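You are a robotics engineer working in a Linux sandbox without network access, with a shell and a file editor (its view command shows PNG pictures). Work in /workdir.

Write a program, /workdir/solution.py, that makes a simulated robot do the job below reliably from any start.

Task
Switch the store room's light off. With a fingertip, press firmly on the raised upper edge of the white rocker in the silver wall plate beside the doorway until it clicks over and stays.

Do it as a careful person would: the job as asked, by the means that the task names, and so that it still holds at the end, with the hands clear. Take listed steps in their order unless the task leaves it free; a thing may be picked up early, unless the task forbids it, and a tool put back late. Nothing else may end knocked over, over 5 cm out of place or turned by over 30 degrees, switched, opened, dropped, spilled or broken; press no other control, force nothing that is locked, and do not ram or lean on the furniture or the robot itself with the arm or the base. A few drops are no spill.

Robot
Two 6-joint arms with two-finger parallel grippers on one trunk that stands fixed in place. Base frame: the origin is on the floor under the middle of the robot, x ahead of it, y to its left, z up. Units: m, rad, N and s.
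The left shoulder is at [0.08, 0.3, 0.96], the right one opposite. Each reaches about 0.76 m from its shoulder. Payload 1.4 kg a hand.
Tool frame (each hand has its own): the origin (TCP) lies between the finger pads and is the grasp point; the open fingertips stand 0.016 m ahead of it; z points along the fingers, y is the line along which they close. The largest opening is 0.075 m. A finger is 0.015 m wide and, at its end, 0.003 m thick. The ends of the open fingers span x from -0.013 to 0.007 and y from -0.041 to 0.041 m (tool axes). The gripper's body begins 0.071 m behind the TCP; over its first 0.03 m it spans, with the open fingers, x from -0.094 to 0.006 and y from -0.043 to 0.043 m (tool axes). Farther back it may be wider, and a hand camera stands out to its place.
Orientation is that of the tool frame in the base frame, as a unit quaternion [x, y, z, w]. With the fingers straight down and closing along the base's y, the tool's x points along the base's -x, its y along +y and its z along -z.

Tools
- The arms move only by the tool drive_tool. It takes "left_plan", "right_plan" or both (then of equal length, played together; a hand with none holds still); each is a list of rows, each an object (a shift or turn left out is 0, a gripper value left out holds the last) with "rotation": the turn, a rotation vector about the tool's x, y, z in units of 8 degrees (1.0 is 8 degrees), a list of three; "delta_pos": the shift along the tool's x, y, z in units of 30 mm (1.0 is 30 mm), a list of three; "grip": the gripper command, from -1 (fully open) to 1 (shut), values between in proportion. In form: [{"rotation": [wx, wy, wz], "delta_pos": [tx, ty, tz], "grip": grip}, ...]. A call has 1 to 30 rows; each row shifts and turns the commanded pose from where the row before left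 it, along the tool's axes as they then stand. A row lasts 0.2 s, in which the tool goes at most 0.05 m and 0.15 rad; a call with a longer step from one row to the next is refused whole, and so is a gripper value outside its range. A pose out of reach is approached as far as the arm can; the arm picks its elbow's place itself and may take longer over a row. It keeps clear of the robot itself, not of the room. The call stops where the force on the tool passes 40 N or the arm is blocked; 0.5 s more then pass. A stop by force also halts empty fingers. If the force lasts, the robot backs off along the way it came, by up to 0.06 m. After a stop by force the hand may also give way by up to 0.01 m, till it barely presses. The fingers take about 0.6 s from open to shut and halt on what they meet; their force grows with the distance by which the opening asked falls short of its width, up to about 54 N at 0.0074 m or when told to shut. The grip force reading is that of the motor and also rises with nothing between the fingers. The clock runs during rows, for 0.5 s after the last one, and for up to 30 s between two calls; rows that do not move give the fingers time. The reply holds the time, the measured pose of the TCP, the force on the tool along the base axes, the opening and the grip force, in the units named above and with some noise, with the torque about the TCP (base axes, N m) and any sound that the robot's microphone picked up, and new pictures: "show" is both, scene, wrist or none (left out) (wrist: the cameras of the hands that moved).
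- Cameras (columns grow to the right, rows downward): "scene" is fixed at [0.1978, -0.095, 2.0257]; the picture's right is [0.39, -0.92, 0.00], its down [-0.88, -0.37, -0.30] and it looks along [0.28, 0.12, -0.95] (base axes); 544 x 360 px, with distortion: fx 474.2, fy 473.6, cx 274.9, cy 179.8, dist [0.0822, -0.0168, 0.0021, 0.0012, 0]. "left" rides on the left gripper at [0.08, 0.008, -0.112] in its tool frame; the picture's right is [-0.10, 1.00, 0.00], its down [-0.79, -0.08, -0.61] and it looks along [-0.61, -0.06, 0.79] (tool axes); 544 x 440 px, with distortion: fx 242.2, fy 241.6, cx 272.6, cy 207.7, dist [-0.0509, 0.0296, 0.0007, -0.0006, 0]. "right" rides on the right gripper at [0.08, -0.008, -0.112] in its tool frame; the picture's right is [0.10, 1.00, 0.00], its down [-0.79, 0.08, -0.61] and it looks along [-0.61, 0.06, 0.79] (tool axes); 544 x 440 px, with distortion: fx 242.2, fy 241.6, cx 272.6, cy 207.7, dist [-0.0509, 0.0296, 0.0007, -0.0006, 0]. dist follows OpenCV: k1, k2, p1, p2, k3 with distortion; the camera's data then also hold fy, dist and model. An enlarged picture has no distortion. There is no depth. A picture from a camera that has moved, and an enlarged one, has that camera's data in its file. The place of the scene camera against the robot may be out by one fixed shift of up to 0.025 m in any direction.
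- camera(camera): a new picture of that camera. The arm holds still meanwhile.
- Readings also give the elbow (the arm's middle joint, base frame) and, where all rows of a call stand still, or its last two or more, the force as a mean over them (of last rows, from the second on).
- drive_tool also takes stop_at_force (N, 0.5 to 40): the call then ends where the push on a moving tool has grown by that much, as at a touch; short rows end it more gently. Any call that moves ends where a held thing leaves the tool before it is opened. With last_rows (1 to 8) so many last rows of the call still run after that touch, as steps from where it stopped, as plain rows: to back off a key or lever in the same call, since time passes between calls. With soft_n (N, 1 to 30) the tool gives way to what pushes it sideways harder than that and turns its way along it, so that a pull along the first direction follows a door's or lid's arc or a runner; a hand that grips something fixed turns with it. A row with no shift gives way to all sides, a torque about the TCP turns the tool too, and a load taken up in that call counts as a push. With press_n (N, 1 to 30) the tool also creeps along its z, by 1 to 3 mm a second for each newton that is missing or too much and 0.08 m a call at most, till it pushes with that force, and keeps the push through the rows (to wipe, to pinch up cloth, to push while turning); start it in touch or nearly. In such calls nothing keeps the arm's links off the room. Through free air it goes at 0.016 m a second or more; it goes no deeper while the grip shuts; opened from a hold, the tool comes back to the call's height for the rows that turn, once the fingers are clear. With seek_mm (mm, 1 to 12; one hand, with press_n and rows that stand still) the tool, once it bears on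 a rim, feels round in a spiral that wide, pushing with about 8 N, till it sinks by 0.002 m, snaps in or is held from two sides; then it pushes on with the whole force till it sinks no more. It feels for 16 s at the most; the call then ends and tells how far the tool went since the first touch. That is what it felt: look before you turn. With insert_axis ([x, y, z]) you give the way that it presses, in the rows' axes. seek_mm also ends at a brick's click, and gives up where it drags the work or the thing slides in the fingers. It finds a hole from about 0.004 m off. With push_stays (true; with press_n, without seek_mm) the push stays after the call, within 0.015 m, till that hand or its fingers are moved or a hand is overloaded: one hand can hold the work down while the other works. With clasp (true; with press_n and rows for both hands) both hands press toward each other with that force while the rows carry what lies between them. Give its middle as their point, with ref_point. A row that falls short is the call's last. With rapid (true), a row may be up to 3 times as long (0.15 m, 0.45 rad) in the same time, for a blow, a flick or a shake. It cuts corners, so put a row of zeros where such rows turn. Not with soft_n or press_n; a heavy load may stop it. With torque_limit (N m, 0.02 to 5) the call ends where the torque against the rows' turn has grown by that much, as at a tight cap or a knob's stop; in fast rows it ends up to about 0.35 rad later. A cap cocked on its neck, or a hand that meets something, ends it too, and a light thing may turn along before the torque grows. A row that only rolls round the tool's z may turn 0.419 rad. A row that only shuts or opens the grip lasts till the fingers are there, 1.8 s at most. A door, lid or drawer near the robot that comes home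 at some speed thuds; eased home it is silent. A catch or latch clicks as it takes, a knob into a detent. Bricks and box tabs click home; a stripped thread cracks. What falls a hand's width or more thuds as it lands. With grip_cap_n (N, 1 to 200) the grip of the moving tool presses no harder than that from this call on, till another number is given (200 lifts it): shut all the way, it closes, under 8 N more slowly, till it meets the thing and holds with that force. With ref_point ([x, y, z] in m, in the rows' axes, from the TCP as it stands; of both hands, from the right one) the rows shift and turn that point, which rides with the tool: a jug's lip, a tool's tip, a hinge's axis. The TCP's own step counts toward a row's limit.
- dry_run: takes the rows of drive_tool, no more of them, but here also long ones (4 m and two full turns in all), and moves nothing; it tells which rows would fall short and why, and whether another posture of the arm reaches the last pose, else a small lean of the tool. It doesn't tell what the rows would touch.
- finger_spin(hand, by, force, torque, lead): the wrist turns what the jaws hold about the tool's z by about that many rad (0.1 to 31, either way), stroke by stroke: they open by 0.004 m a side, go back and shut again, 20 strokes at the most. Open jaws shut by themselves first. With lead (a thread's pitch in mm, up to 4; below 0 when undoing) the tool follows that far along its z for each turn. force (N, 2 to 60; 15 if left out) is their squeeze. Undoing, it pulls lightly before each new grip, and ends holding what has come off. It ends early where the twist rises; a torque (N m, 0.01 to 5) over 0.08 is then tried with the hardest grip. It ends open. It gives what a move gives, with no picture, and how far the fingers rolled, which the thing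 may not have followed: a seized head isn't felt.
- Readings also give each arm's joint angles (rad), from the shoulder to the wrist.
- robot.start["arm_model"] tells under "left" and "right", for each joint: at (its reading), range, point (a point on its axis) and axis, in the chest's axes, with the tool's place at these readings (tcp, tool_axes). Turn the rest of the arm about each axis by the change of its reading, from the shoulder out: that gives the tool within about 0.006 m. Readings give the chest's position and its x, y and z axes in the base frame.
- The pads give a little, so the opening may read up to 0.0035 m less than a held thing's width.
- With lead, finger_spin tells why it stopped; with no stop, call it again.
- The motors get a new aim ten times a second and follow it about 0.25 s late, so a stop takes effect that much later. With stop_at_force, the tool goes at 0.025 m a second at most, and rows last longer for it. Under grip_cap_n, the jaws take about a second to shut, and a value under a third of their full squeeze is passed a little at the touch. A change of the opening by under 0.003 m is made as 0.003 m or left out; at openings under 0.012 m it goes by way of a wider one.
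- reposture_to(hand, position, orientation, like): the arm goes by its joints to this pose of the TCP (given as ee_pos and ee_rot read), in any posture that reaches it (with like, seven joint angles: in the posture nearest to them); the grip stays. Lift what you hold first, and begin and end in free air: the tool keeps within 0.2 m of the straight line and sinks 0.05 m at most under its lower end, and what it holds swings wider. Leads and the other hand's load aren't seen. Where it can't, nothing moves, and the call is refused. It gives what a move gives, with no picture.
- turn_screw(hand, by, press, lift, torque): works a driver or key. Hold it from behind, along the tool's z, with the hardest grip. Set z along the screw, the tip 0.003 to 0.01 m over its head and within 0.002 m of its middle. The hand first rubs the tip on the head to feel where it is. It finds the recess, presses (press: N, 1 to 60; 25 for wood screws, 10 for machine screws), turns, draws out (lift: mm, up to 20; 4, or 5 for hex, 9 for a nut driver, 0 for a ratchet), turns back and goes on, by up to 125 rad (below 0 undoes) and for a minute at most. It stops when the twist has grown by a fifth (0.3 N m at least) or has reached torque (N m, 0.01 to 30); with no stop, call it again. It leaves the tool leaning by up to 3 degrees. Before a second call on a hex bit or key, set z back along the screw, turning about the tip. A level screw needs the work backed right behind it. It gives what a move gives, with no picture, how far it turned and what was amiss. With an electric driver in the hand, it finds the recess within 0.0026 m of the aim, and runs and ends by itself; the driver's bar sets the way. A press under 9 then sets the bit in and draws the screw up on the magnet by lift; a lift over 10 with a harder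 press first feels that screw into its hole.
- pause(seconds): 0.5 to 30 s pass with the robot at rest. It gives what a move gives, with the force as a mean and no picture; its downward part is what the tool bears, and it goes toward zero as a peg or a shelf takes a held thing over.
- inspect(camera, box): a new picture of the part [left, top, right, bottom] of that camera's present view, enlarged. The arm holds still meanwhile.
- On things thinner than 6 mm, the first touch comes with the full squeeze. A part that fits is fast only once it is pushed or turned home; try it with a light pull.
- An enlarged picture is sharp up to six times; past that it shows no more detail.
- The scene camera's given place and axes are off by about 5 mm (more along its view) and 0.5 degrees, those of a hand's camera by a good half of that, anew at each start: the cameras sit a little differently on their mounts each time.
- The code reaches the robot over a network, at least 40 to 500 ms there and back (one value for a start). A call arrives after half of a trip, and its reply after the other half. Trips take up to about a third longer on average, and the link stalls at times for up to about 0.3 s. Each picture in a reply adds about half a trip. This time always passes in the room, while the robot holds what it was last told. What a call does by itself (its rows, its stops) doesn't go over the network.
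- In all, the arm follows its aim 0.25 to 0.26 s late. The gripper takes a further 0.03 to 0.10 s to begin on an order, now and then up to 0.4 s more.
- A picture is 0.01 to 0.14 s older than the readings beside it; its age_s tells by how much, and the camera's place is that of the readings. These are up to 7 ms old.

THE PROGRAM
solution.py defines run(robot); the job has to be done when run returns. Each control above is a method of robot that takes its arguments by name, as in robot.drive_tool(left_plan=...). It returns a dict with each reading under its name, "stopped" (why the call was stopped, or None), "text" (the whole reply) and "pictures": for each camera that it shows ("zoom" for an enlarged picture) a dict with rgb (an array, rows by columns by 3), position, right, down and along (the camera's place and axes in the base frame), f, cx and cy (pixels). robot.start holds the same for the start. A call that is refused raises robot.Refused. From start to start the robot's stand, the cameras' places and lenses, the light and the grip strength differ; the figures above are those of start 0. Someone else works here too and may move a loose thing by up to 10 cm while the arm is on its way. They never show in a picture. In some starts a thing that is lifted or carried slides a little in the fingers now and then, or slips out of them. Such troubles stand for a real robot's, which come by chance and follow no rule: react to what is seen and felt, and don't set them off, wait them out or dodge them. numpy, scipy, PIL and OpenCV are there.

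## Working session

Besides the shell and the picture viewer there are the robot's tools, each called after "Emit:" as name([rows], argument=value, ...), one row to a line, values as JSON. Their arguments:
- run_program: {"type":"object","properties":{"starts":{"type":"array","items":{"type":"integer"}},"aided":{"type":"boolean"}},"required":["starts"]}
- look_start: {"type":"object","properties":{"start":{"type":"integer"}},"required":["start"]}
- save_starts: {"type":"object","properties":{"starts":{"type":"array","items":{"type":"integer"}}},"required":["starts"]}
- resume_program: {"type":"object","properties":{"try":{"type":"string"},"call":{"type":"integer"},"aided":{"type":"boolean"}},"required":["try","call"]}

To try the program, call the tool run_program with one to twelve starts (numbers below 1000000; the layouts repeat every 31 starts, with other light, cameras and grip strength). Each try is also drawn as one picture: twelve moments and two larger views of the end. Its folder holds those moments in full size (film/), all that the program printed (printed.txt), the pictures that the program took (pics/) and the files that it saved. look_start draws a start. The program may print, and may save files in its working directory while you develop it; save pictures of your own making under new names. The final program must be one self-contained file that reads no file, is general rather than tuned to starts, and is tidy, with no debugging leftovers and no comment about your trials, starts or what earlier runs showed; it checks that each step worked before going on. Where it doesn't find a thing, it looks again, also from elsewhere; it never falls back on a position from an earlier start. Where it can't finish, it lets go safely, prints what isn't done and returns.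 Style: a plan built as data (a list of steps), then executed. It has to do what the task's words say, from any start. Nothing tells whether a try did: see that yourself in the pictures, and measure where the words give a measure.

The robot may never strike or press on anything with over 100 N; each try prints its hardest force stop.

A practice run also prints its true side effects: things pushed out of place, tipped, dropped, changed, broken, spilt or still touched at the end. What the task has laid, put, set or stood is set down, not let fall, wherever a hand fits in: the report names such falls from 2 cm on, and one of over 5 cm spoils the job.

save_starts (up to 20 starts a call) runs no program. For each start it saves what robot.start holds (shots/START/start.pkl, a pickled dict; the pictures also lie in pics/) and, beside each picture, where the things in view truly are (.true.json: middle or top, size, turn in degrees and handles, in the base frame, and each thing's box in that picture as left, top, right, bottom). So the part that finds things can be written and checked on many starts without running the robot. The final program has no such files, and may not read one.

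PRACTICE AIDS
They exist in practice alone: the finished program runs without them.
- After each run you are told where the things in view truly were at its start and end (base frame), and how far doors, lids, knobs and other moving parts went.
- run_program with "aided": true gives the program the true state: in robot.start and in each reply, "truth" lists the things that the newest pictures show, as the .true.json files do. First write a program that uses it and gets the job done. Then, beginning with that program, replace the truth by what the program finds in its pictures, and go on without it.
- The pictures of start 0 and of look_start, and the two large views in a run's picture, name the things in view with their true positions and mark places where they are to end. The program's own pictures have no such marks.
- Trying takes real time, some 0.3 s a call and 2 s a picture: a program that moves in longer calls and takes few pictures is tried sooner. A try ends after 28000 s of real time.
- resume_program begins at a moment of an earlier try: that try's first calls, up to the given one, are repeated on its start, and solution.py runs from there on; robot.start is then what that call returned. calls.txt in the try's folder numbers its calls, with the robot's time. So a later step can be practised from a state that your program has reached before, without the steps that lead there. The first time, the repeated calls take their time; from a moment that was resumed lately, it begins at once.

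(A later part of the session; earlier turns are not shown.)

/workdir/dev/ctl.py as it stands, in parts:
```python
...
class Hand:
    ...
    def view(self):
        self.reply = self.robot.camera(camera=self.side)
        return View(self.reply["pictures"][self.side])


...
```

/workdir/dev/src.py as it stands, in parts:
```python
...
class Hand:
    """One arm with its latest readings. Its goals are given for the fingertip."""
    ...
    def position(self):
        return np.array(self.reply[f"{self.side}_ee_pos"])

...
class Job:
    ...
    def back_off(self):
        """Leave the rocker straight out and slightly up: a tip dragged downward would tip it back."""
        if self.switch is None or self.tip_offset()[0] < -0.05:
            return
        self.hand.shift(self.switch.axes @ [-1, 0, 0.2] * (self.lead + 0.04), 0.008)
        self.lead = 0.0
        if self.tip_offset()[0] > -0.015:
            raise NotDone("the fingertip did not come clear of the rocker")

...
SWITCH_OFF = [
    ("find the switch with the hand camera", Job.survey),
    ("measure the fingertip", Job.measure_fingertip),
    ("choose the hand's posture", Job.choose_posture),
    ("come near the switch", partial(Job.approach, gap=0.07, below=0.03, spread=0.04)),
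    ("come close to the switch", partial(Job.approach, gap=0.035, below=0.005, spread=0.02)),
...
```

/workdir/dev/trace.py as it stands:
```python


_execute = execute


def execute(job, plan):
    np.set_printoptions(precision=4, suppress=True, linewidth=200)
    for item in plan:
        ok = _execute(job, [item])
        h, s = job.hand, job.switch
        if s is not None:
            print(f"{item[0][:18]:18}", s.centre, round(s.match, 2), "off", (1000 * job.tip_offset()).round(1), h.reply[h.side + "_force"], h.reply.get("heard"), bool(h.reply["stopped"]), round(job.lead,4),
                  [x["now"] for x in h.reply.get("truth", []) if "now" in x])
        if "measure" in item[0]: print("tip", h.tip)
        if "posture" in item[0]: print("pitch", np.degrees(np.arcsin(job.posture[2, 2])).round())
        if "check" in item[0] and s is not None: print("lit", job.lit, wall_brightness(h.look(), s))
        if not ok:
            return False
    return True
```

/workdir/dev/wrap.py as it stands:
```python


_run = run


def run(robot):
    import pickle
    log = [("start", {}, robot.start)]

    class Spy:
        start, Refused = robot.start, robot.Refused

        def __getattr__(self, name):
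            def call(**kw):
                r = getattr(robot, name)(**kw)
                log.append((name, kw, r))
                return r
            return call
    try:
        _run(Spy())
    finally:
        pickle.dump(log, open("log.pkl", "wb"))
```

Emit:
run_program(starts=[12,15,11,23,24,25,26,27,28,29,30,31], aided=true)

```text
start 12: the program ran to its end; ended at 28 s after 17 calls; force stops 0; side effects: none; picture: runs/010_start12/film.png
truly, at the start (base frame, m): second light switch rocker middle [0.586, -0.1, 1.293], turned to 7.0 degrees (shut -7.0, open 7.0)
truly, at the end (base frame, m): second light switch rocker middle [0.586, -0.1, 1.293], turned to -7.0 degrees (shut -7.0, open 7.0)
truly, parts that move: second light switch rocker turns from -7 (shut) to 7 (open) degrees: 7 at the start, -7 to 7 on the way, -7 at the end
find the switch wi [ 0.5886 -0.1071  1.2896] 0.69 off [-179.4  -15.7  -31.8] [-0.4, 0.1, -1.2] None False 0.0 [7.0]
measure the finger [ 0.5886 -0.1071  1.2896] 0.69 off [-180.6  -13.5  -34.7] [-0.4, 0.1, -1.2] None False 0.0 [7.0]
tip [0.008  0.0024 0.0156]
choose the hand's  [ 0.5886 -0.1071  1.2896] 0.69 off [-180.6  -13.5  -34.7] [-0.4, 0.1, -1.2] None False 0.0 [7.0]
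pitch 18.0
come near the swit [ 0.5953 -0.1013  1.2893] 0.91 off [-78.2  -9.9 -14.9] [-2.9, 0.1, -2.0] None False 0.0 [7.0]
come close to the  [ 0.5949 -0.1     1.2903] 0.92 off [-31.6  -0.5  -9.8] [-3.4, -0.6, -2.6] None False 0.0 [7.0]
line up with the u [ 0.5949 -0.1     1.2903] 0.92 off [-11.   -0.3  -1.7] [-4.6, -1.0, -2.7] None False 0.0 [7.0]
press the rocker   [ 0.5949 -0.1     1.2903] 0.92 off [ 1.9 -0.3 -1.4] [-10.8, -2.8, -6.5] click False 0.0061 [-7.0]
let go of the rock [ 0.5949 -0.1     1.2903] 0.92 off [-32.6   1.4   4.8] [4.0, 1.3, 2.1] None False 0.0 [-7.0]
check that the lig [ 0.5949 -0.1     1.2903] 0.92 off [-183.6  -28.6  -26.7] [1.3, -1.3, -1.9] None False 0.0 [-7.0]
lit 182.0898895263672 19.052143096923828
bring the hand bac [ 0.5949 -0.1     1.2903] 0.92 off [-187.9 -222.2 -429.5] [-3.3, 1.1, -0.4] None False 0.0 [-7.0]
The light is off.

start 15: the program ran to its end; ended at 30 s after 17 calls; force stops 0; side effects: none; picture: runs/010_start15/film.png
truly, at the start (base frame, m): second light switch rocker middle [0.586, -0.1, 1.293], turned to 7.0 degrees (shut -7.0, open 7.0)
truly, at the end (base frame, m): second light switch rocker middle [0.586, -0.1, 1.293], turned to -7.0 degrees (shut -7.0, open 7.0)
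truly, parts that move: second light switch rocker turns from -7 (shut) to 7 (open) degrees: 7 at the start, -7 to 7 on the way, -7 at the end
find the switch wi [ 0.5925 -0.1201  1.2895] 0.85 off [-201.7  -12.7   10.1] [-1.2, -0.6, -3.8] None False 0.0 [7.0]
measure the finger [ 0.5925 -0.1201  1.2895] 0.85 off [-202.2  -14.4    9.5] [-1.2, -0.6, -3.8] None False 0.0 [7.0]
tip [ 0.0057 -0.0015  0.0153]
choose the hand's  [ 0.5925 -0.1201  1.2895] 0.85 off [-202.2  -14.4    9.5] [-1.2, -0.6, -3.8] None False 0.0 [7.0]
pitch 18.0
come near the swit [ 0.6008 -0.1113  1.2877] 0.91 off [-78.9 -13.3 -22.3] [0.3, 0.4, 1.8] None False 0.0 [7.0]
come close to the  [ 0.5991 -0.1088  1.289 ] 0.92 off [-30.6  -3.6  -8.4] [-4.4, -1.8, -3.6] None False 0.0 [7.0]
line up with the u [ 0.5991 -0.1088  1.289 ] 0.92 off [-10.9   0.2  -2.5] [-4.2, -1.1, -2.1] None False 0.0 [7.0]
press the rocker   [ 0.5991 -0.1088  1.289 ] 0.92 off [1. 0. 0.] [-0.9, -0.8, 1.1] click True 0.0 [-7.0]
let go of the rock [ 0.5991 -0.1088  1.289 ] 0.92 off [-35.2   0.8   6.8] [3.7, 1.1, 2.0] None False 0.0 [-7.0]
check that the lig [ 0.5991 -0.1088  1.289 ] 0.92 off [-206.8  -35.    -1.2] [1.8, 0.0, -1.5] None False 0.0 [-7.0]
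lit 167.6400909423828 26.751708984375
bring the hand bac [ 0.5991 -0.1088  1.289 ] 0.92 off [-177.4 -206.2 -435.8] [-3.4, 1.0, -0.7] None False 0.0 [-7.0]
The light is off.

start 11: the program ran to its end; ended at 31 s after 17 calls; force stops 0; side effects: none; picture: runs/010_start11/film.png
truly, at the start (base frame, m): second light switch rocker middle [0.636, -0.1, 1.293], turned to 7.0 degrees (shut -7.0, open 7.0)
truly, at the end (base frame, m): second light switch rocker middle [0.636, -0.1, 1.293], turned to -7.0 degrees (shut -7.0, open 7.0)
truly, parts that move: second light switch rocker turns from -7 (shut) to 7 (open) degrees: 7 at the start, -7 to 7 on the way, -7 at the end
find the switch wi [ 0.6291 -0.1     1.3326] 0.65 off [-193.4  -52.1  -84.2] [0.1, -1.1, -3.0] None False 0.0 [7.0]
measure the finger [ 0.6291 -0.1     1.3326] 0.65 off [-190.1  -53.1  -81.8] [0.1, -1.1, -3.0] None False 0.0 [7.0]
tip [ 0.0026 -0.0019  0.0188]
choose the hand's  [ 0.6291 -0.1     1.3326] 0.65 off [-190.1  -53.1  -81.8] [0.1, -1.1, -3.0] None False 0.0 [7.0]
pitch 18.0
come near the swit [ 0.6254 -0.1019  1.3246] 0.82 off [-69.9   2.6  -6.2] [-4.6, -1.6, -3.4] None False 0.0 [7.0]
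come close to the  [ 0.6265 -0.1007  1.3236] 0.92 off [-36.1  -1.6   1.3] [-4.3, -0.8, -3.6] None False 0.0 [7.0]
line up with the u [ 0.6265 -0.1007  1.3236] 0.92 off [-11.8   0.1   0.1] [-5.3, -2.7, -5.1] None False 0.0 [7.0]
press the rocker   [ 0.6265 -0.1007  1.3236] 0.92 off [ 3.7 -0.2  0.2] [-10.4, -3.6, -5.8] click False 0.0043 [-7.0]
let go of the rock [ 0.6265 -0.1007  1.3236] 0.92 off [-28.7   0.4   1.1] [3.6, 1.9, 3.3] None False 0.0 [-7.0]
check that the lig [ 0.6265 -0.1007  1.3236] 0.92 off [-200.9  -44.   -36.5] [2.8, 1.2, 2.6] None False 0.0 [-7.0]
lit 182.86135864257812 20.781471252441406
bring the hand bac [ 0.6265 -0.1007  1.3236] 0.92 off [-259.  -227.  -445.3] [-3.0, 0.0, -0.3] None False 0.0 [-7.0]
The light is off.

start 23: the program ran to its end; ended at 28 s after 17 calls; force stops 0; side effects: none; picture: runs/010_start23/film.png
truly, at the start (base frame, m): second light switch rocker middle [0.636, -0.1, 1.293], turned to 7.0 degrees (shut -7.0, open 7.0)
truly, at the end (base frame, m): second light switch rocker middle [0.636, -0.1, 1.293], turned to -7.0 degrees (shut -7.0, open 7.0)
truly, parts that move: second light switch rocker turns from -7 (shut) to 7 (open) degrees: 7 at the start, -7 to 7 on the way, -7 at the end
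find the switch wi [ 0.6448 -0.1049  1.2761] 0.73 off [-197.3  -25.9  -14.1] [-0.6, -1.1, -0.5] None False 0.0 [7.0]
measure the finger [ 0.6448 -0.1049  1.2761] 0.73 off [-197.   -27.2  -12.7] [-0.6, -1.1, -0.5] None False 0.0 [7.0]
tip [ 0.0037 -0.0014  0.0159]
choose the hand's  [ 0.6448 -0.1049  1.2761] 0.73 off [-197.   -27.2  -12.7] [-0.6, -1.1, -0.5] None False 0.0 [7.0]
pitch 18.0
come near the swit [ 0.6563 -0.1021  1.2818] 0.9 off [-82.   -1.1 -25.3] [-0.9, 0.7, 1.1] None False 0.0 [7.0]
come close to the  [ 0.6551 -0.1032  1.2835] 0.92 off [-33.5   2.6 -10.7] [-6.3, -1.9, -4.2] None False 0.0 [7.0]
line up with the u [ 0.6551 -0.1032  1.2835] 0.92 off [-10.5   0.1  -0.1] [-5.3, -1.7, -3.9] None False 0.0 [7.0]
press the rocker   [ 0.6551 -0.1032  1.2835] 0.92 off [0.7 0.1 0.6] [1.1, 1.1, 1.7] click True 0.0 [-7.0]
let go of the rock [ 0.6551 -0.1032  1.2835] 0.92 off [-33.7   0.9   4.1] [5.4, 1.5, 2.5] None False 0.0 [-7.0]
check that the lig [ 0.6551 -0.1032  1.2835] 0.92 off [-206.9  -17.2  -20.3] [0.0, -0.1, -3.3] None False 0.0 [-7.0]
lit 182.678466796875 19.716732025146484
bring the hand bac [ 0.6551 -0.1032  1.2835] 0.92 off [-245.  -199.8 -433. ] [-3.7, 0.6, -0.8] None False 0.0 [-7.0]
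The light is off.

start 24: the program ran to its end; ended at 28 s after 17 calls; force stops 0; side effects: none; picture: runs/010_start24/film.png
truly, at the start (base frame, m): second light switch rocker middle [0.586, -0.1, 1.293], turned to 7.0 degrees (shut -7.0, open 7.0)
truly, at the end (base frame, m): second light switch rocker middle [0.586, -0.1, 1.293], turned to -7.0 degrees (shut -7.0, open 7.0)
truly, parts that move: second light switch rocker turns from -7 (shut) to 7 (open) degrees: 7 at the start, -7 to 7 on the way, -7 at the end
find the switch wi [ 0.5912 -0.1097  1.2794] 0.79 off [-184.9  -33.1   -3.3] [-1.4, -2.2, -5.2] None False 0.0 [7.0]
measure the finger [ 0.5912 -0.1097  1.2794] 0.79 off [-185.9  -33.    -1.7] [-1.4, -2.2, -5.2] None False 0.0 [7.0]
tip [0.0035 0.0005 0.015 ]
choose the hand's  [ 0.5912 -0.1097  1.2794] 0.79 off [-185.9  -33.    -1.7] [-1.4, -2.2, -5.2] None False 0.0 [7.0]
pitch 18.0
come near the swit [ 0.6031 -0.1047  1.2807] 0.87 off [-83.2  -8.5 -20.5] [-0.4, 0.0, 2.4] None False 0.0 [7.0]
come close to the  [ 0.6021 -0.1027  1.2831] 0.87 off [-33.2  -0.3 -12.2] [-4.1, -1.4, -3.4] None False 0.0 [7.0]
line up with the u [ 0.6021 -0.1027  1.2831] 0.87 off [-11.1  -0.4  -0.7] [-3.7, -1.0, -2.0] None False 0.0 [7.0]
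press the rocker   [ 0.6021 -0.1027  1.2831] 0.87 off [ 1.9 -0.2 -0.7] [-13.0, -3.3, -6.9] click False 0.0061 [-7.0]
let go of the rock [ 0.6021 -0.1027  1.2831] 0.87 off [-31.4   2.8   3.7] [3.7, 1.1, 1.9] None False 0.0 [-7.0]
check that the lig [ 0.6021 -0.1027  1.2831] 0.87 off [-196.5  -40.3   -5.9] [1.1, -0.9, -2.3] None False 0.0 [-7.0]
lit 126.75540161132812 18.697755813598633
bring the hand bac [ 0.6021 -0.1027  1.2831] 0.87 off [-185.7 -166.4 -451.2] [-2.5, -0.1, 0.1] None False 0.0 [-7.0]
The light is off.

start 25: the program ran to its end; ended at 30 s after 17 calls; force stops 0; side effects: none; picture: runs/010_start25/film.png
truly, at the start (base frame, m): second light switch rocker middle [0.636, -0.05, 1.293], turned to 7.0 degrees (shut -7.0, open 7.0)
truly, at the end (base frame, m): second light switch rocker middle [0.636, -0.05, 1.293], turned to -7.0 degrees (shut -7.0, open 7.0)
truly, parts that move: second light switch rocker turns from -7 (shut) to 7 (open) degrees: 7 at the start, -7 to 7 on the way, -7 at the end
find the switch wi [ 0.6306 -0.0545  1.295 ] 0.74 off [-174.7  -53.4  -34.4] [-2.2, -2.8, -4.6] None False 0.0 [7.0]
measure the finger [ 0.6306 -0.0545  1.295 ] 0.74 off [-177.2  -52.6  -33.3] [-2.2, -2.8, -4.6] None False 0.0 [7.0]
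tip [0.0041 0.0015 0.0138]
choose the hand's  [ 0.6306 -0.0545  1.295 ] 0.74 off [-177.2  -52.6  -33.3] [-2.2, -2.8, -4.6] None False 0.0 [7.0]
pitch 18.0
come near the swit [ 0.6418 -0.0524  1.2968] 0.92 off [-81.9   2.6 -24.9] [-2.6, -1.1, 0.4] None False 0.0 [7.0]
come close to the  [ 0.6412 -0.0517  1.2963] 0.92 off [-35.9  -1.5   1.4] [-4.6, -2.7, -4.1] None False 0.0 [7.0]
line up with the u [ 0.6412 -0.0517  1.2963] 0.92 off [-11.4   0.1   0.8] [-5.6, -1.8, -3.0] None False 0.0 [7.0]
press the rocker   [ 0.6412 -0.0517  1.2963] 0.92 off [2.6 0.5 0.9] [-12.9, -4.7, -6.3] click False 0.0054 [-7.0]
let go of the rock [ 0.6412 -0.0517  1.2963] 0.92 off [-30.7   1.6  -1. ] [4.1, 1.4, 3.8] None False 0.0 [-7.0]
check that the lig [ 0.6412 -0.0517  1.2963] 0.92 off [-189.2  -40.4  -24.2] [0.2, -1.8, -3.9] None False 0.0 [-7.0]
lit 194.4800262451172 20.81212615966797
bring the hand bac [ 0.6412 -0.0517  1.2963] 0.92 off [-239.8 -260.3 -433.7] [-4.4, 1.3, 0.3] None False 0.0 [-7.0]
The light is off.

start 26: the program ran to its end; ended at 27 s after 17 calls; force stops 0; side effects: none; picture: runs/010_start26/film.png
truly, at the start (base frame, m): second light switch rocker middle [0.636, -0.1, 1.293], turned to 7.0 degrees (shut -7.0, open 7.0)
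truly, at the end (base frame, m): second light switch rocker middle [0.636, -0.1, 1.293], turned to -7.0 degrees (shut -7.0, open 7.0)
truly, parts that move: second light switch rocker turns from -7 (shut) to 7 (open) degrees: 7 at the start, -7 to 7 on the way, -7 at the end
find the switch wi [ 0.637  -0.1061  1.3001] 0.74 off [-186.6  -26.5  -33.5] [0.1, -1.3, 0.0] None False 0.0 [7.0]
measure the finger [ 0.637  -0.1061  1.3001] 0.74 off [-183.6  -27.8  -29. ] [0.1, -1.3, 0.0] None False 0.0 [7.0]
tip [ 0.0002 -0.0021  0.0181]
choose the hand's  [ 0.637  -0.1061  1.3001] 0.74 off [-183.6  -27.8  -29. ] [0.1, -1.3, 0.0] None False 0.0 [7.0]
pitch 18.0
come near the swit [ 0.6444 -0.1059  1.3016] 0.87 off [-78.5   2.5 -17.6] [-2.7, 0.0, -1.2] None False 0.0 [7.0]
come close to the  [ 0.6435 -0.105   1.3022] 0.91 off [-36.   -1.1  -9.3] [-4.5, -1.9, -3.8] None False 0.0 [7.0]
line up with the u [ 0.6435 -0.105   1.3022] 0.91 off [-11.   -0.2  -1.2] [-5.0, -2.1, -4.5] None False 0.0 [7.0]
press the rocker   [ 0.6435 -0.105   1.3022] 0.91 off [1.9 0.3 0.4] [0.0, 0.1, 0.4] click True 0.0 [-7.0]
let go of the rock [ 0.6435 -0.105   1.3022] 0.91 off [-32.2   1.7   0.3] [5.4, 1.4, 3.6] None False 0.0 [-7.0]
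check that the lig [ 0.6435 -0.105   1.3022] 0.91 off [-193.8  -16.9  -27.9] [1.1, 1.4, -0.8] None False 0.0 [-7.0]
lit 170.07528686523438 21.84142303466797
bring the hand bac [ 0.6435 -0.105   1.3022] 0.91 off [-244.5 -193.9 -446.1] [-4.3, 0.5, -0.8] None False 0.0 [-7.0]
The light is off.

start 27: the program ran to its end; ended at 31 s after 17 calls; force stops 0; side effects: none; picture: runs/010_start27/film.png
truly, at the start (base frame, m): second light switch rocker middle [0.636, -0.05, 1.293], turned to 7.0 degrees (shut -7.0, open 7.0); teacup middle [0.43, -0.65, 0.941], turned -180.0 degrees
truly, at the end (base frame, m): second light switch rocker middle [0.636, -0.05, 1.293], turned to -7.0 degrees (shut -7.0, open 7.0); teacup middle [0.43, -0.65, 0.941], turned -180.0 degrees
truly, parts that move: second light switch rocker turns from -7 (shut) to 7 (open) degrees: 7 at the start, -7 to 7 on the way, -7 at the end
find the switch wi [ 0.6348 -0.0586  1.2943] 0.64 off [-198.3  -48.5  -31. ] [-1.3, -2.7, -3.2] None False 0.0 [7.0]
measure the finger [ 0.6348 -0.0586  1.2943] 0.64 off [-200.7  -49.3  -29. ] [-1.3, -2.7, -3.2] None False 0.0 [7.0]
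tip [ 0.0033 -0.0003  0.0132]
choose the hand's  [ 0.6348 -0.0586  1.2943] 0.64 off [-200.7  -49.3  -29. ] [-1.3, -2.7, -3.2] None False 0.0 [7.0]
pitch 18.0
come near the swit [ 0.6425 -0.0532  1.2949] 0.9 off [-78.6   4.8 -29.3] [-3.4, -1.9, -2.1] None False 0.0 [7.0]
come close to the  [ 0.6404 -0.0509  1.2958] 0.91 off [-32.6  -2.5   2.5] [-4.9, -2.7, -2.6] None False 0.0 [7.0]
line up with the u [ 0.6404 -0.0509  1.2958] 0.91 off [-11.2  -0.5   0.3] [-5.0, -3.4, -3.5] None False 0.0 [7.0]
press the rocker   [ 0.6404 -0.0509  1.2958] 0.91 off [1.6 0.8 2.2] [0.9, 0.7, 1.8] click True 0.0 [-7.0]
let go of the rock [ 0.6404 -0.0509  1.2958] 0.91 off [-32.5   1.    2.9] [5.7, 2.5, 3.5] None False 0.0 [-7.0]
check that the lig [ 0.6404 -0.0509  1.2958] 0.91 off [-205.7  -33.2  -28.5] [0.6, -0.7, -2.4] None False 0.0 [-7.0]
lit 174.45147705078125 21.056690216064453
bring the hand bac [ 0.6404 -0.0509  1.2958] 0.91 off [-234.1 -291.9 -415.3] [-0.5, 1.6, 0.6] None False 0.0 [-7.0]
The light is off.

start 28: the program ran to its end; ended at 30 s after 17 calls; force stops 0; side effects: none; picture: runs/010_start28/film.png
truly, at the start (base frame, m): second light switch rocker middle [0.636, -0.1, 1.293], turned to 7.0 degrees (shut -7.0, open 7.0)
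truly, at the end (base frame, m): second light switch rocker middle [0.636, -0.1, 1.293], turned to -7.0 degrees (shut -7.0, open 7.0)
truly, parts that move: second light switch rocker turns from -7 (shut) to 7 (open) degrees: 7 at the start, -7 to 7 on the way, -7 at the end
find the switch wi [ 0.6444 -0.1021  1.28  ] 0.8 off [-196.   -24.   -10.3] [-0.2, 0.4, 0.3] None False 0.0 [7.0]
measure the finger [ 0.6444 -0.1021  1.28  ] 0.8 off [-192.5  -22.6  -10.4] [-0.2, 0.4, 0.3] None False 0.0 [7.0]
tip [0.0047 0.0008 0.0196]
choose the hand's  [ 0.6444 -0.1021  1.28  ] 0.8 off [-192.5  -22.6  -10.4] [-0.2, 0.4, 0.3] None False 0.0 [7.0]
pitch 18.0
come near the swit [ 0.6553 -0.1008  1.2861] 0.89 off [-81.6  -3.9 -27.7] [0.3, 0.7, 2.1] None False 0.0 [7.0]
come close to the  [ 0.6543 -0.1009  1.2871] 0.93 off [-34.    0.6  -9.5] [-4.3, -2.1, -4.5] None False 0.0 [7.0]
line up with the u [ 0.6543 -0.1009  1.2871] 0.93 off [-11.    0.1  -0.8] [-4.2, -1.7, -2.6] None False 0.0 [7.0]
press the rocker   [ 0.6543 -0.1009  1.2871] 0.93 off [1.1 0.7 1. ] [-0.9, -0.2, 0.3] click True 0.0 [-7.0]
let go of the rock [ 0.6543 -0.1009  1.2871] 0.93 off [-33.4   1.3   2.6] [4.1, 2.5, 3.4] None False 0.0 [-7.0]
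check that the lig [ 0.6543 -0.1009  1.2871] 0.93 off [-203.6  -28.9  -16.1] [3.3, 1.6, 2.6] None False 0.0 [-7.0]
lit 176.228271484375 25.453094482421875
bring the hand bac [ 0.6543 -0.1009  1.2871] 0.93 off [-245.7 -201.7 -438.9] [-4.3, 0.0, 0.1] None False 0.0 [-7.0]
The light is off.

start 29: the program ran to its end; ended at 34 s after 17 calls; force stops 0; side effects: none; picture: runs/010_start29/film.png
truly, at the start (base frame, m): second light switch rocker middle [0.636, -0.1, 1.293], turned to 7.0 degrees (shut -7.0, open 7.0)
truly, at the end (base frame, m): second light switch rocker middle [0.636, -0.1, 1.293], turned to -7.0 degrees (shut -7.0, open 7.0)
truly, parts that move: second light switch rocker turns from -7 (shut) to 7 (open) degrees: 7 at the start, -7 to 7 on the way, -7 at the end
find the switch wi [ 0.6375 -0.1019  1.2921] 0.74 off [-197.1  -44.6  -18.4] [-2.1, -1.9, -3.0] None False 0.0 [7.0]
measure the finger [ 0.6375 -0.1019  1.2921] 0.74 off [-196.6  -42.6  -17.5] [-2.1, -1.9, -3.0] None False 0.0 [7.0]
tip [0.004  0.0018 0.0168]
choose the hand's  [ 0.6375 -0.1019  1.2921] 0.74 off [-196.6  -42.6  -17.5] [-2.1, -1.9, -3.0] None False 0.0 [7.0]
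pitch 18.0
come near the swit [ 0.6448 -0.1014  1.2942] 0.92 off [-77.5   1.3 -21.5] [-0.5, -0.2, 2.0] None False 0.0 [7.0]
come close to the  [ 0.6444 -0.1013  1.2948] 0.93 off [-36.3  -1.1  -9.5] [-4.3, -0.9, -4.1] None False 0.0 [7.0]
line up with the u [ 0.6444 -0.1013  1.2948] 0.93 off [-10.6   0.   -0. ] [-5.2, -2.4, -3.7] None False 0.0 [7.0]
press the rocker   [ 0.6444 -0.1013  1.2948] 0.93 off [2.8 0.2 0.6] [-13.2, -4.0, -6.0] click False 0.0052 [-7.0]
let go of the rock [ 0.6444 -0.1013  1.2948] 0.93 off [-28.7   0.6   0.2] [4.9, 0.9, 2.4] None False 0.0 [-7.0]
check that the lig [ 0.6444 -0.1013  1.2948] 0.93 off [-203.7  -40.5  -15.5] [-0.1, -0.8, -2.8] None False 0.0 [-7.0]
lit 172.95355224609375 25.07135009765625
bring the hand bac [ 0.6444 -0.1013  1.2948] 0.93 off [-239.  -213.8 -439.6] [-3.7, -0.3, 0.6] None False 0.0 [-7.0]
The light is off.

start 30: the program ran to its end; ended at 27 s after 17 calls; force stops 0; side effects: none; picture: runs/010_start30/film.png
truly, at the start (base frame, m): second light switch rocker middle [0.636, -0.1, 1.293], turned to 7.0 degrees (shut -7.0, open 7.0)
truly, at the end (base frame, m): second light switch rocker middle [0.636, -0.1, 1.293], turned to -7.0 degrees (shut -7.0, open 7.0)
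truly, parts that move: second light switch rocker turns from -7 (shut) to 7 (open) degrees: 7 at the start, -7 to 7 on the way, -7 at the end
find the switch wi [ 0.6256 -0.1046  1.3117] 0.68 off [-169.1  -55.7  -38.4] [0.1, -0.3, 1.4] None False 0.0 [7.0]
measure the finger [ 0.6256 -0.1046  1.3117] 0.68 off [-171.3  -55.3  -37.7] [0.1, -0.3, 1.4] None False 0.0 [7.0]
tip [0.0046 0.001  0.0139]
choose the hand's  [ 0.6256 -0.1046  1.3117] 0.68 off [-171.3  -55.3  -37.7] [0.1, -0.3, 1.4] None False 0.0 [7.0]
pitch 18.0
come near the swit [ 0.6317 -0.1037  1.3079] 0.85 off [-77.2   4.7 -16.9] [-1.8, -0.8, 0.6] None False 0.0 [7.0]
come close to the  [ 0.6327 -0.1019  1.3077] 0.91 off [-36.5  -1.8  -5.5] [-5.3, -1.0, -4.0] None False 0.0 [7.0]
line up with the u [ 0.6327 -0.1019  1.3077] 0.91 off [-11.2  -0.5  -0.4] [-5.3, -2.5, -4.0] None False 0.0 [7.0]
press the rocker   [ 0.6327 -0.1019  1.3077] 0.91 off [ 2.7 -0.7 -0.5] [-12.6, -3.0, -6.5] click False 0.0053 [-7.0]
let go of the rock [ 0.6327 -0.1019  1.3077] 0.91 off [-30.3   2.3  -1.4] [4.3, 1.8, 3.7] None False 0.0 [-7.0]
check that the lig [ 0.6327 -0.1019  1.3077] 0.91 off [-180.6  -42.1  -26.9] [-0.3, 0.1, -4.2] None False 0.0 [-7.0]
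lit 181.95909118652344 23.25322723388672
bring the hand bac [ 0.6327 -0.1019  1.3077] 0.91 off [-242.6 -216.  -437.3] [-5.6, 1.1, -0.1] None False 0.0 [-7.0]
The light is off.

start 31: the program ran to its end; ended at 30 s after 17 calls; force stops 0; side effects: none; picture: runs/010_start31/film.png
truly, at the start (base frame, m): second light switch rocker middle [0.586, -0.1, 1.293], turned to 7.0 degrees (shut -7.0, open 7.0)
truly, at the end (base frame, m): second light switch rocker middle [0.586, -0.1, 1.293], turned to -7.0 degrees (shut -7.0, open 7.0)
truly, parts that move: second light switch rocker turns from -7 (shut) to 7 (open) degrees: 7 at the start, -7 to 7 on the way, -7 at the end
find the switch wi [ 0.5821 -0.0988  1.3069] 0.63 off [-183.7  -44.6  -35.2] [-0.3, -2.2, -2.6] None False 0.0 [7.0]
measure the finger [ 0.5821 -0.0988  1.3069] 0.63 off [-178.6  -43.3  -35.4] [-0.3, -2.2, -2.6] None False 0.0 [7.0]
tip [0.0045 0.0003 0.0212]
choose the hand's  [ 0.5821 -0.0988  1.3069] 0.63 off [-178.6  -43.3  -35.4] [-0.3, -2.2, -2.6] None False 0.0 [7.0]
pitch 18.0
come near the swit [ 0.5897 -0.0988  1.3086] 0.88 off [-77.4   0.5 -21.3] [-2.7, 0.0, 0.6] None False 0.0 [7.0]
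come close to the  [ 0.5892 -0.0987  1.3078] 0.87 off [-35.4   0.8  -6.2] [-3.7, -1.1, -3.2] None False 0.0 [7.0]
line up with the u [ 0.5892 -0.0987  1.3078] 0.87 off [-11.2  -0.2  -1.8] [-3.4, -1.3, -3.0] None False 0.0 [7.0]
press the rocker   [ 0.5892 -0.0987  1.3078] 0.87 off [ 3.3  1.1 -0.4] [-10.8, -2.9, -5.5] click False 0.0047 [-7.0]
let go of the rock [ 0.5892 -0.0987  1.3078] 0.87 off [-30.1   2.9   4.9] [3.9, 1.7, 2.5] None False 0.0 [-7.0]
check that the lig [ 0.5892 -0.0987  1.3078] 0.87 off [-192.3  -38.3  -27.3] [1.9, -0.3, 0.7] None False 0.0 [-7.0]
lit 157.5688018798828 17.407760620117188
bring the hand bac [ 0.5892 -0.0987  1.3078] 0.87 off [-202.2 -228.7 -437.1] [-5.0, 0.5, -1.2] None False 0.0 [-7.0]
The light is off.
```

```bash
cd /workdir && cat > dev/faultA.py <<'E'


_find = find_switch


def find_switch(view, guess, spread):
    if view.position[2] > 1.9:
        return None
    return _find(view, guess, spread)


_count = [0]


def _misaim(job):
    _count[0] += 1
    if _count[0] == 1:
        job.switch.centre = job.switch.centre + [0, 0, 0.017]


SWITCH_OFF.insert(5, ("FAULT", _misaim))
E
cat > dev/faultC.py <<'E'


_drive = Hand.drive


def _deaf(self, rows, **o):
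    _drive(self, rows, **o)
    if o: print("     press", self.reply["right_force"], self.reply.get("heard"), bool(self.reply["stopped"]), [x["now"] for x in self.reply.get("truth", []) if "now" in x])
    self.reply["heard"] = None


Hand.drive = _deaf
E
cat > dev/faultD.py <<'E'


_find = find_switch
ATTEMPTS = 2


def find_switch(view, guess, spread):
    f = _find(view, guess, spread)
    print("   look from", view.position.round(2), "->", f and (f.centre.round(3), round(f.match, 2)))
    return None
E
cat dev/src.py dev/trace.py dev/faultA.py dev/wrap.py > solution.py
```

```text
(no output)
```

Emit:
run_program(starts=[0,1,2,13], aided=true)

```text
start 0: the program ran to its end; ended at 51 s after 37 calls; force stops 0; side effects: none; picture: runs/011_start0/film.png
truly, at the start (base frame, m): second light switch rocker middle [0.586, -0.1, 1.293], turned to 7.0 degrees (shut -7.0, open 7.0)
truly, at the end (base frame, m): second light switch rocker middle [0.586, -0.1, 1.293], turned to -7.0 degrees (shut -7.0, open 7.0)
truly, parts that move: second light switch rocker turns from -7 (shut) to 7 (open) degrees: 7 at the start, -7 to 7 on the way, -7 at the end
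3, -0.3, -0.8] None False 0.0 [7.0]
tip [0.0025 0.0009 0.0179]
choose the hand's  [ 0.5918 -0.0993  1.311 ] 0.79 off [-226.   -35.7  -75.8] [1.3, -0.3, -0.8] None False 0.0 [7.0]
pitch 18.0
come near the swit [ 0.5853 -0.0995  1.3092] 0.91 off [-66.2   2.5 -28.1] [-3.0, -0.6, -2.1] None False 0.0 [7.0]
come close to the  [ 0.5851 -0.0985  1.3085] 0.93 off [-35.7  -1.5  -0.3] [-3.8, -1.7, -3.8] None False 0.0 [7.0]
FAULT              [ 0.5851 -0.0985  1.3255] 0.93 off [-36.2  -2.7 -17.3] [-3.8, -1.7, -3.8] None False 0.0 [7.0]
line up with the u [ 0.5851 -0.0985  1.3255] 0.93 off [-11.2  -0.7  -1.1] [-4.3, -2.2, -3.4] None False 0.0 [7.0]
Could not press the rocker: no click was heard
press the rocker   [ 0.5851 -0.0985  1.3255] 0.93 off [10.1  0.1 -0.3] [-15.8, -4.4, -6.9] None False 0.0099 [7.0]
get clear of the w [ 0.5851 -0.0985  1.3255] 0.93 off [-22.4   0.6   3.9] [3.5, 1.5, 1.8] None False 0.0 [7.0]
Could not check that the light is off: the light is still on
check that the lig [ 0.5851 -0.0985  1.3255] 0.93 off [-224.8  -24.9  -92.1] [1.0, -0.4, 0.4] None False 0.0 [7.0]
lit 177.1287078857422 168.49197387695312
find the switch wi [ 0.5827 -0.0998  1.2956] 0.81 off [-217.7   70.4  -91.3] [-1.0, -2.7, -5.3] None False 0.0 [7.0]
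measure the finger [ 0.5827 -0.0998  1.2956] 0.81 off [-218.    70.6  -91.2] [-1.0, -2.7, -5.3] None False 0.0 [7.0]
tip [0.0024 0.0012 0.0177]
choose the hand's  [ 0.5827 -0.0998  1.2956] 0.81 off [-218.    70.6  -91.2] [-1.0, -2.7, -5.3] None False 0.0 [7.0]
pitch 18.0
come near the swit [ 0.5855 -0.0999  1.3095] 0.89 off [-74.7   5.  -36.3] [-1.2, 0.6, 0.4] None False 0.0 [7.0]
come close to the  [ 0.5854 -0.0986  1.3086] 0.91 off [-36.   -1.4  -3.9] [-3.6, -0.7, -3.4] None False 0.0 [7.0]
FAULT              [ 0.5854 -0.0986  1.3086] 0.91 off [-36.   -1.4  -3.9] [-3.6, -0.7, -3.4] None False 0.0 [7.0]
line up with the u [ 0.5854 -0.0986  1.3086] 0.91 off [-11.5   0.1  -1.1] [-4.7, -1.4, -3.5] None False 0.0 [7.0]
press the rocker   [ 0.5854 -0.0986  1.3086] 0.91 off [ 3.4 -0.4  0.6] [-10.8, -3.4, -5.0] click False 0.0046 [-7.0]
let go of the rock [ 0.5854 -0.0986  1.3086] 0.91 off [-29.7   0.5   3. ] [4.1, 1.7, 4.4] None False 0.0 [-7.0]
check that the lig [ 0.5854 -0.0986  1.3086] 0.91 off [-215.7   91.7  -86.8] [1.8, 0.2, 0.7] None False 0.0 [-7.0]
lit 163.00936889648438 17.785058975219727
bring the hand bac [ 0.5854 -0.0986  1.3086] 0.91 off [-195.2 -228.7 -438.8] [-3.8, 0.4, -0.6] None False 0.0 [-7.0]
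The light is off.

start 1: the program ran to its end; ended at 60 s after 37 calls; force stops 0; side effects: none; picture: runs/011_start1/film.png
truly, at the start (base frame, m): second light switch rocker middle [0.636, -0.05, 1.293], turned to 7.0 degrees (shut -7.0, open 7.0); teacup middle [0.43, -0.65, 0.941], turned -180.0 degrees; teacup middle [0.28, -0.65, 0.941], turned -180.0 degrees; teacup middle [0.13, -0.65, 0.941], turned -180.0 degrees
truly, at the end (base frame, m): second light switch rocker middle [0.636, -0.05, 1.293], turned to -7.0 degrees (shut -7.0, open 7.0); teacup middle [0.43, -0.65, 0.941], turned -180.0 degrees; teacup middle [0.28, -0.65, 0.941], turned -180.0 degrees; teacup middle [0.13, -0.65, 0.941], turned -180.0 degrees
truly, parts that move: second light switch rocker turns from -7 (shut) to 7 (open) degrees: 7 at the start, -7 to 7 on the way, -7 at the end
.6 -100.4  -46.8] [2.0, -1.9, -1.9] None False 0.0 [7.0]
tip [0.0063 0.0002 0.0192]
choose the hand's  [ 0.6587 -0.0493  1.2501] 0.65 off [-280.6 -100.4  -46.8] [2.0, -1.9, -1.9] None False 0.0 [7.0]
pitch 18.0
come near the swit [ 0.672  -0.0465  1.2685] 0.87 off [-84.8   5.4 -45.2] [-2.9, -0.9, 0.3] None False 0.0 [7.0]
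come close to the  [ 0.6691 -0.0488  1.2702] 0.89 off [-34.6   0.8  -1.4] [-4.9, -2.2, -2.4] None False 0.0 [7.0]
FAULT              [ 0.6691 -0.0488  1.2872] 0.89 off [-33.4   1.5 -18.3] [-4.9, -2.2, -2.4] None False 0.0 [7.0]
line up with the u [ 0.6691 -0.0488  1.2872] 0.89 off [-10.3   0.6  -1.8] [-5.9, -3.0, -3.7] None False 0.0 [7.0]
Could not press the rocker: no click was heard
press the rocker   [ 0.6691 -0.0488  1.2872] 0.89 off [5.8 0.7 0.6] [0.5, 0.3, 0.9] None True 0.0 [7.0]
get clear of the w [ 0.6691 -0.0488  1.2872] 0.89 off [-28.8   2.4   2.3] [4.5, 1.9, 2.8] None False 0.0 [7.0]
Could not check that the light is off: the light is still on
check that the lig [ 0.6691 -0.0488  1.2872] 0.89 off [-303.   -68.5  -84.7] [2.1, -0.8, 2.0] None False 0.0 [7.0]
lit 186.7275390625 186.9298858642578
find the switch wi [ 0.6584 -0.0481  1.261 ] 0.72 off [-283.2   58.7  -52.4] [-0.2, -3.8, -7.2] None False 0.0 [7.0]
measure the finger [ 0.6584 -0.0481  1.261 ] 0.72 off [-283.5   58.8  -52.4] [-0.2, -3.8, -7.2] None False 0.0 [7.0]
tip [0.0064 0.0004 0.0189]
choose the hand's  [ 0.6584 -0.0481  1.261 ] 0.72 off [-283.5   58.8  -52.4] [-0.2, -3.8, -7.2] None False 0.0 [7.0]
pitch 18.0
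come near the swit [ 0.6721 -0.0465  1.2681] 0.88 off [-86.3  -1.  -40.8] [-3.0, -0.8, -1.7] None False 0.0 [7.0]
come close to the  [ 0.6685 -0.0488  1.2707] 0.88 off [-32.5   1.6  -1.7] [-6.4, -2.9, -3.9] None False 0.0 [7.0]
FAULT              [ 0.6685 -0.0488  1.2707] 0.88 off [-32.5   1.6  -1.7] [-6.4, -2.9, -3.9] None False 0.0 [7.0]
line up with the u [ 0.6685 -0.0488  1.2707] 0.88 off [-10.6  -0.2   0.5] [-4.8, -2.7, -3.8] None False 0.0 [7.0]
press the rocker   [ 0.6685 -0.0488  1.2707] 0.88 off [1.  1.1 2.5] [-1.5, 0.1, -0.4] click True 0.0 [-7.0]
let go of the rock [ 0.6685 -0.0488  1.2707] 0.88 off [-33.5   2.3   3.3] [4.1, 2.9, 2.9] None False 0.0 [-7.0]
check that the lig [ 0.6685 -0.0488  1.2707] 0.88 off [-296.    52.3  -67.2] [0.6, -0.5, -2.9] None False 0.0 [-7.0]
lit 180.24118041992188 20.979938507080078
bring the hand bac [ 0.6685 -0.0488  1.2707] 0.88 off [-248.9 -228.3 -444.2] [-6.0, 0.6, -1.1] None False 0.0 [-7.0]
The light is off.

start 2: the program ran to its end; ended at 56 s after 37 calls; force stops 0; side effects: none; picture: runs/011_start2/film.png
truly, at the start (base frame, m): second light switch rocker middle [0.636, -0.1, 1.293], turned to 7.0 degrees (shut -7.0, open 7.0); teacup middle [0.43, -0.7, 0.941], turned -180.0 degrees; teacup middle [0.28, -0.7, 0.941], turned -180.0 degrees
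truly, at the end (base frame, m): second light switch rocker middle [0.636, -0.1, 1.293], turned to -7.0 degrees (shut -7.0, open 7.0); teacup middle [0.43, -0.7, 0.941], turned -180.0 degrees; teacup middle [0.28, -0.7, 0.941], turned -180.0 degrees
truly, parts that move: second light switch rocker turns from -7 (shut) to 7 (open) degrees: 7 at the start, -7 to 7 on the way, -7 at the end
-99.4] [0.2, -0.8, -1.2] None False 0.0 [7.0]
tip [ 0.0014 -0.0006  0.0185]
choose the hand's  [ 0.6565 -0.0922  1.2704] 0.63 off [-278.6  -37.4  -99.4] [0.2, -0.8, -1.2] None False 0.0 [7.0]
pitch 18.0
come near the swit [ 0.6597 -0.0956  1.2837] 0.87 off [-75.6   9.8 -25.3] [-1.0, -0.3, -0.8] None False 0.0 [7.0]
come close to the  [ 0.6575 -0.0976  1.2846] 0.89 off [-34.7   2.   -1.6] [-7.3, -2.4, -5.7] None False 0.0 [7.0]
FAULT              [ 0.6575 -0.0976  1.3016] 0.89 off [-33.9   1.3 -18.5] [-7.3, -2.4, -5.7] None False 0.0 [7.0]
line up with the u [ 0.6575 -0.0976  1.3016] 0.89 off [-10.6  -0.4  -2.2] [-4.2, -1.2, -3.6] None False 0.0 [7.0]
Could not press the rocker: no click was heard
press the rocker   [ 0.6575 -0.0976  1.3016] 0.89 off [ 9.4  1.3 -0.9] [-20.2, -4.7, -9.6] None False 0.0106 [7.0]
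get clear of the w [ 0.6575 -0.0976  1.3016] 0.89 off [-21.8  -0.4  -0.3] [4.0, 1.4, 1.3] None False 0.0 [7.0]
Could not check that the light is off: the light is still on
check that the lig [ 0.6575 -0.0976  1.3016] 0.89 off [-293.4   -9.7  -91.6] [1.7, -0.9, -0.1] None False 0.0 [7.0]
lit 195.3386993408203 192.9347381591797
find the switch wi [ 0.6509 -0.0912  1.2649] 0.75 off [-272.3   95.9  -78.4] [-1.5, -3.2, -5.1] None False 0.0 [7.0]
measure the finger [ 0.6509 -0.0912  1.2649] 0.75 off [-273.    96.8  -78.4] [-1.5, -3.2, -5.1] None False 0.0 [7.0]
tip [0.0014 0.0005 0.018 ]
choose the hand's  [ 0.6509 -0.0912  1.2649] 0.75 off [-273.    96.8  -78.4] [-1.5, -3.2, -5.1] None False 0.0 [7.0]
pitch 18.0
come near the swit [ 0.6604 -0.096   1.2844] 0.85 off [-79.8   5.2 -43.7] [-3.9, -0.8, -1.8] None False 0.0 [7.0]
come close to the  [ 0.658  -0.097   1.2852] 0.9 off [-34.1   1.3   2.3] [-4.5, -2.7, -3.6] None False 0.0 [7.0]
FAULT              [ 0.658  -0.097   1.2852] 0.9 off [-34.1   1.3   2.3] [-4.5, -2.7, -3.6] None False 0.0 [7.0]
line up with the u [ 0.658  -0.097   1.2852] 0.9 off [-11.9   0.5  -0.8] [-4.3, -1.2, -3.0] None False 0.0 [7.0]
press the rocker   [ 0.658  -0.097   1.2852] 0.9 off [1.4 0.7 2.2] [-2.1, -1.0, -0.3] click True 0.0 [-7.0]
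let go of the rock [ 0.658  -0.097   1.2852] 0.9 off [-32.5   1.    3.7] [3.7, 1.9, 3.0] None False 0.0 [-7.0]
check that the lig [ 0.658  -0.097   1.2852] 0.9 off [-282.4  107.8  -80.5] [0.7, -0.7, -4.1] None False 0.0 [-7.0]
lit 192.87765502929688 17.4067440032959
bring the hand bac [ 0.658  -0.097   1.2852] 0.9 off [-259.5 -200.1 -433.5] [-4.9, 0.0, -1.7] None False 0.0 [-7.0]
The light is off.

start 13: the program ran to its end; ended at 60 s after 39 calls; force stops 0; side effects: none; picture: runs/011_start13/film.png
truly, at the start (base frame, m): second light switch rocker middle [0.636, -0.05, 1.293], turned to 7.0 degrees (shut -7.0, open 7.0)
truly, at the end (base frame, m): second light switch rocker middle [0.636, -0.05, 1.293], turned to -7.0 degrees (shut -7.0, open 7.0)
truly, parts that move: second light switch rocker turns from -7 (shut) to 7 (open) degrees: 7 at the start, -7 to 7 on the way, -7 at the end
0.1, 0.0] None False 0.0 [7.0]
tip [ 0.0014 -0.0023  0.0169]
choose the hand's  [ 0.6304 -0.0438  1.3473] 0.8 off [-269.4  -98.2  -90.7] [1.0, -0.1, 0.0] None False 0.0 [7.0]
pitch 30.0
come near the swit [ 0.6165 -0.0602  1.3288] 0.87 off [-57.9  17.   -9.1] [-4.2, -2.6, -2.3] None False 0.0 [7.0]
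come close to the  [ 0.617  -0.0594  1.3284] 0.81 off [-35.7  -1.6   2. ] [-4.8, -2.4, -2.4] None False 0.0 [7.0]
FAULT              [ 0.617  -0.0594  1.3454] 0.81 off [-37.8  -2.1 -14.8] [-4.8, -2.4, -2.4] None False 0.0 [7.0]
line up with the u [ 0.617  -0.0594  1.3454] 0.81 off [-11.4   0.6  -1.7] [-5.2, -2.6, -2.5] None False 0.0 [7.0]
Could not press the rocker: no click was heard
press the rocker   [ 0.617  -0.0594  1.3454] 0.81 off [11.2  1.1 -0.8] [-22.5, -7.1, -9.6] None False 0.0088 [7.0]
get clear of the w [ 0.617  -0.0594  1.3454] 0.81 off [-20.3   3.1  -3.2] [6.2, 2.6, 4.0] None False 0.0 [7.0]
Could not check that the light is off: the light is still on
check that the lig [ 0.617  -0.0594  1.3454] 0.81 off [-264.   -74.3  -81.5] [1.0, -2.2, -1.1] None False 0.0 [7.0]
lit 189.1320037841797 170.7291259765625
find the switch wi [ 0.6206 -0.048   1.3329] 0.54 off [-254.3   26.1 -113.5] [-1.0, -2.5, -2.6] None False 0.0 [7.0]
measure the finger [ 0.6206 -0.048   1.3329] 0.54 off [-254.2   26.2 -113.5] [-1.0, -2.5, -2.6] None False 0.0 [7.0]
tip [ 0.0013 -0.0022  0.017 ]
choose the hand's  [ 0.6206 -0.048   1.3329] 0.54 off [-254.2   26.2 -113.5] [-1.0, -2.5, -2.6] None False 0.0 [7.0]
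pitch 18.0
come near the swit [ 0.6212 -0.0569  1.3317] 0.85 off [-75.2  11.4 -21.9] [-4.6, -1.7, -3.1] None False 0.0 [7.0]
come close to the  [ 0.6231 -0.0562  1.3292] 0.91 off [-36.2  -2.7   4. ] [-4.4, -1.3, -3.4] None False 0.0 [7.0]
FAULT              [ 0.6231 -0.0562  1.3292] 0.91 off [-36.2  -2.7   4. ] [-4.4, -1.3, -3.4] None False 0.0 [7.0]
line up with the u [ 0.6231 -0.0562  1.3292] 0.91 off [-11.4  -0.1   1. ] [-5.5, -3.3, -4.7] None False 0.0 [7.0]
press the rocker   [ 0.6231 -0.0562  1.3292] 0.91 off [ 4.2 -1.   0.9] [-12.5, -4.7, -6.2] click False 0.0038 [-7.0]
let go of the rock [ 0.6231 -0.0562  1.3292] 0.91 off [-27.8   1.6  -1. ] [5.4, 1.3, 3.1] None False 0.0 [-7.0]
check that the lig [ 0.6231 -0.0562  1.3292] 0.91 off [-259.7   46.9  -77.4] [2.3, 2.2, 2.5] None False 0.0 [-7.0]
lit 186.99343872070312 23.694561004638672
bring the hand bac [ 0.6231 -0.0562  1.3292] 0.91 off [-264.  -255.5 -453. ] [-2.9, 0.2, 0.4] None False 0.0 [-7.0]
The light is off.
```

```bash
cd /workdir && sed -i 's/(self.lead + 0.04), 0.008)/(self.lead + 0.05), 0.008)/' dev/src.py && grep -n "self.lead + " dev/src.py && cat dev/src.py dev/trace.py dev/faultC.py dev/wrap.py > solution.py
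```

```text
417:        self.hand.shift(self.switch.axes @ [-1, 0, 0.2] * (self.lead + 0.05), 0.008)
```

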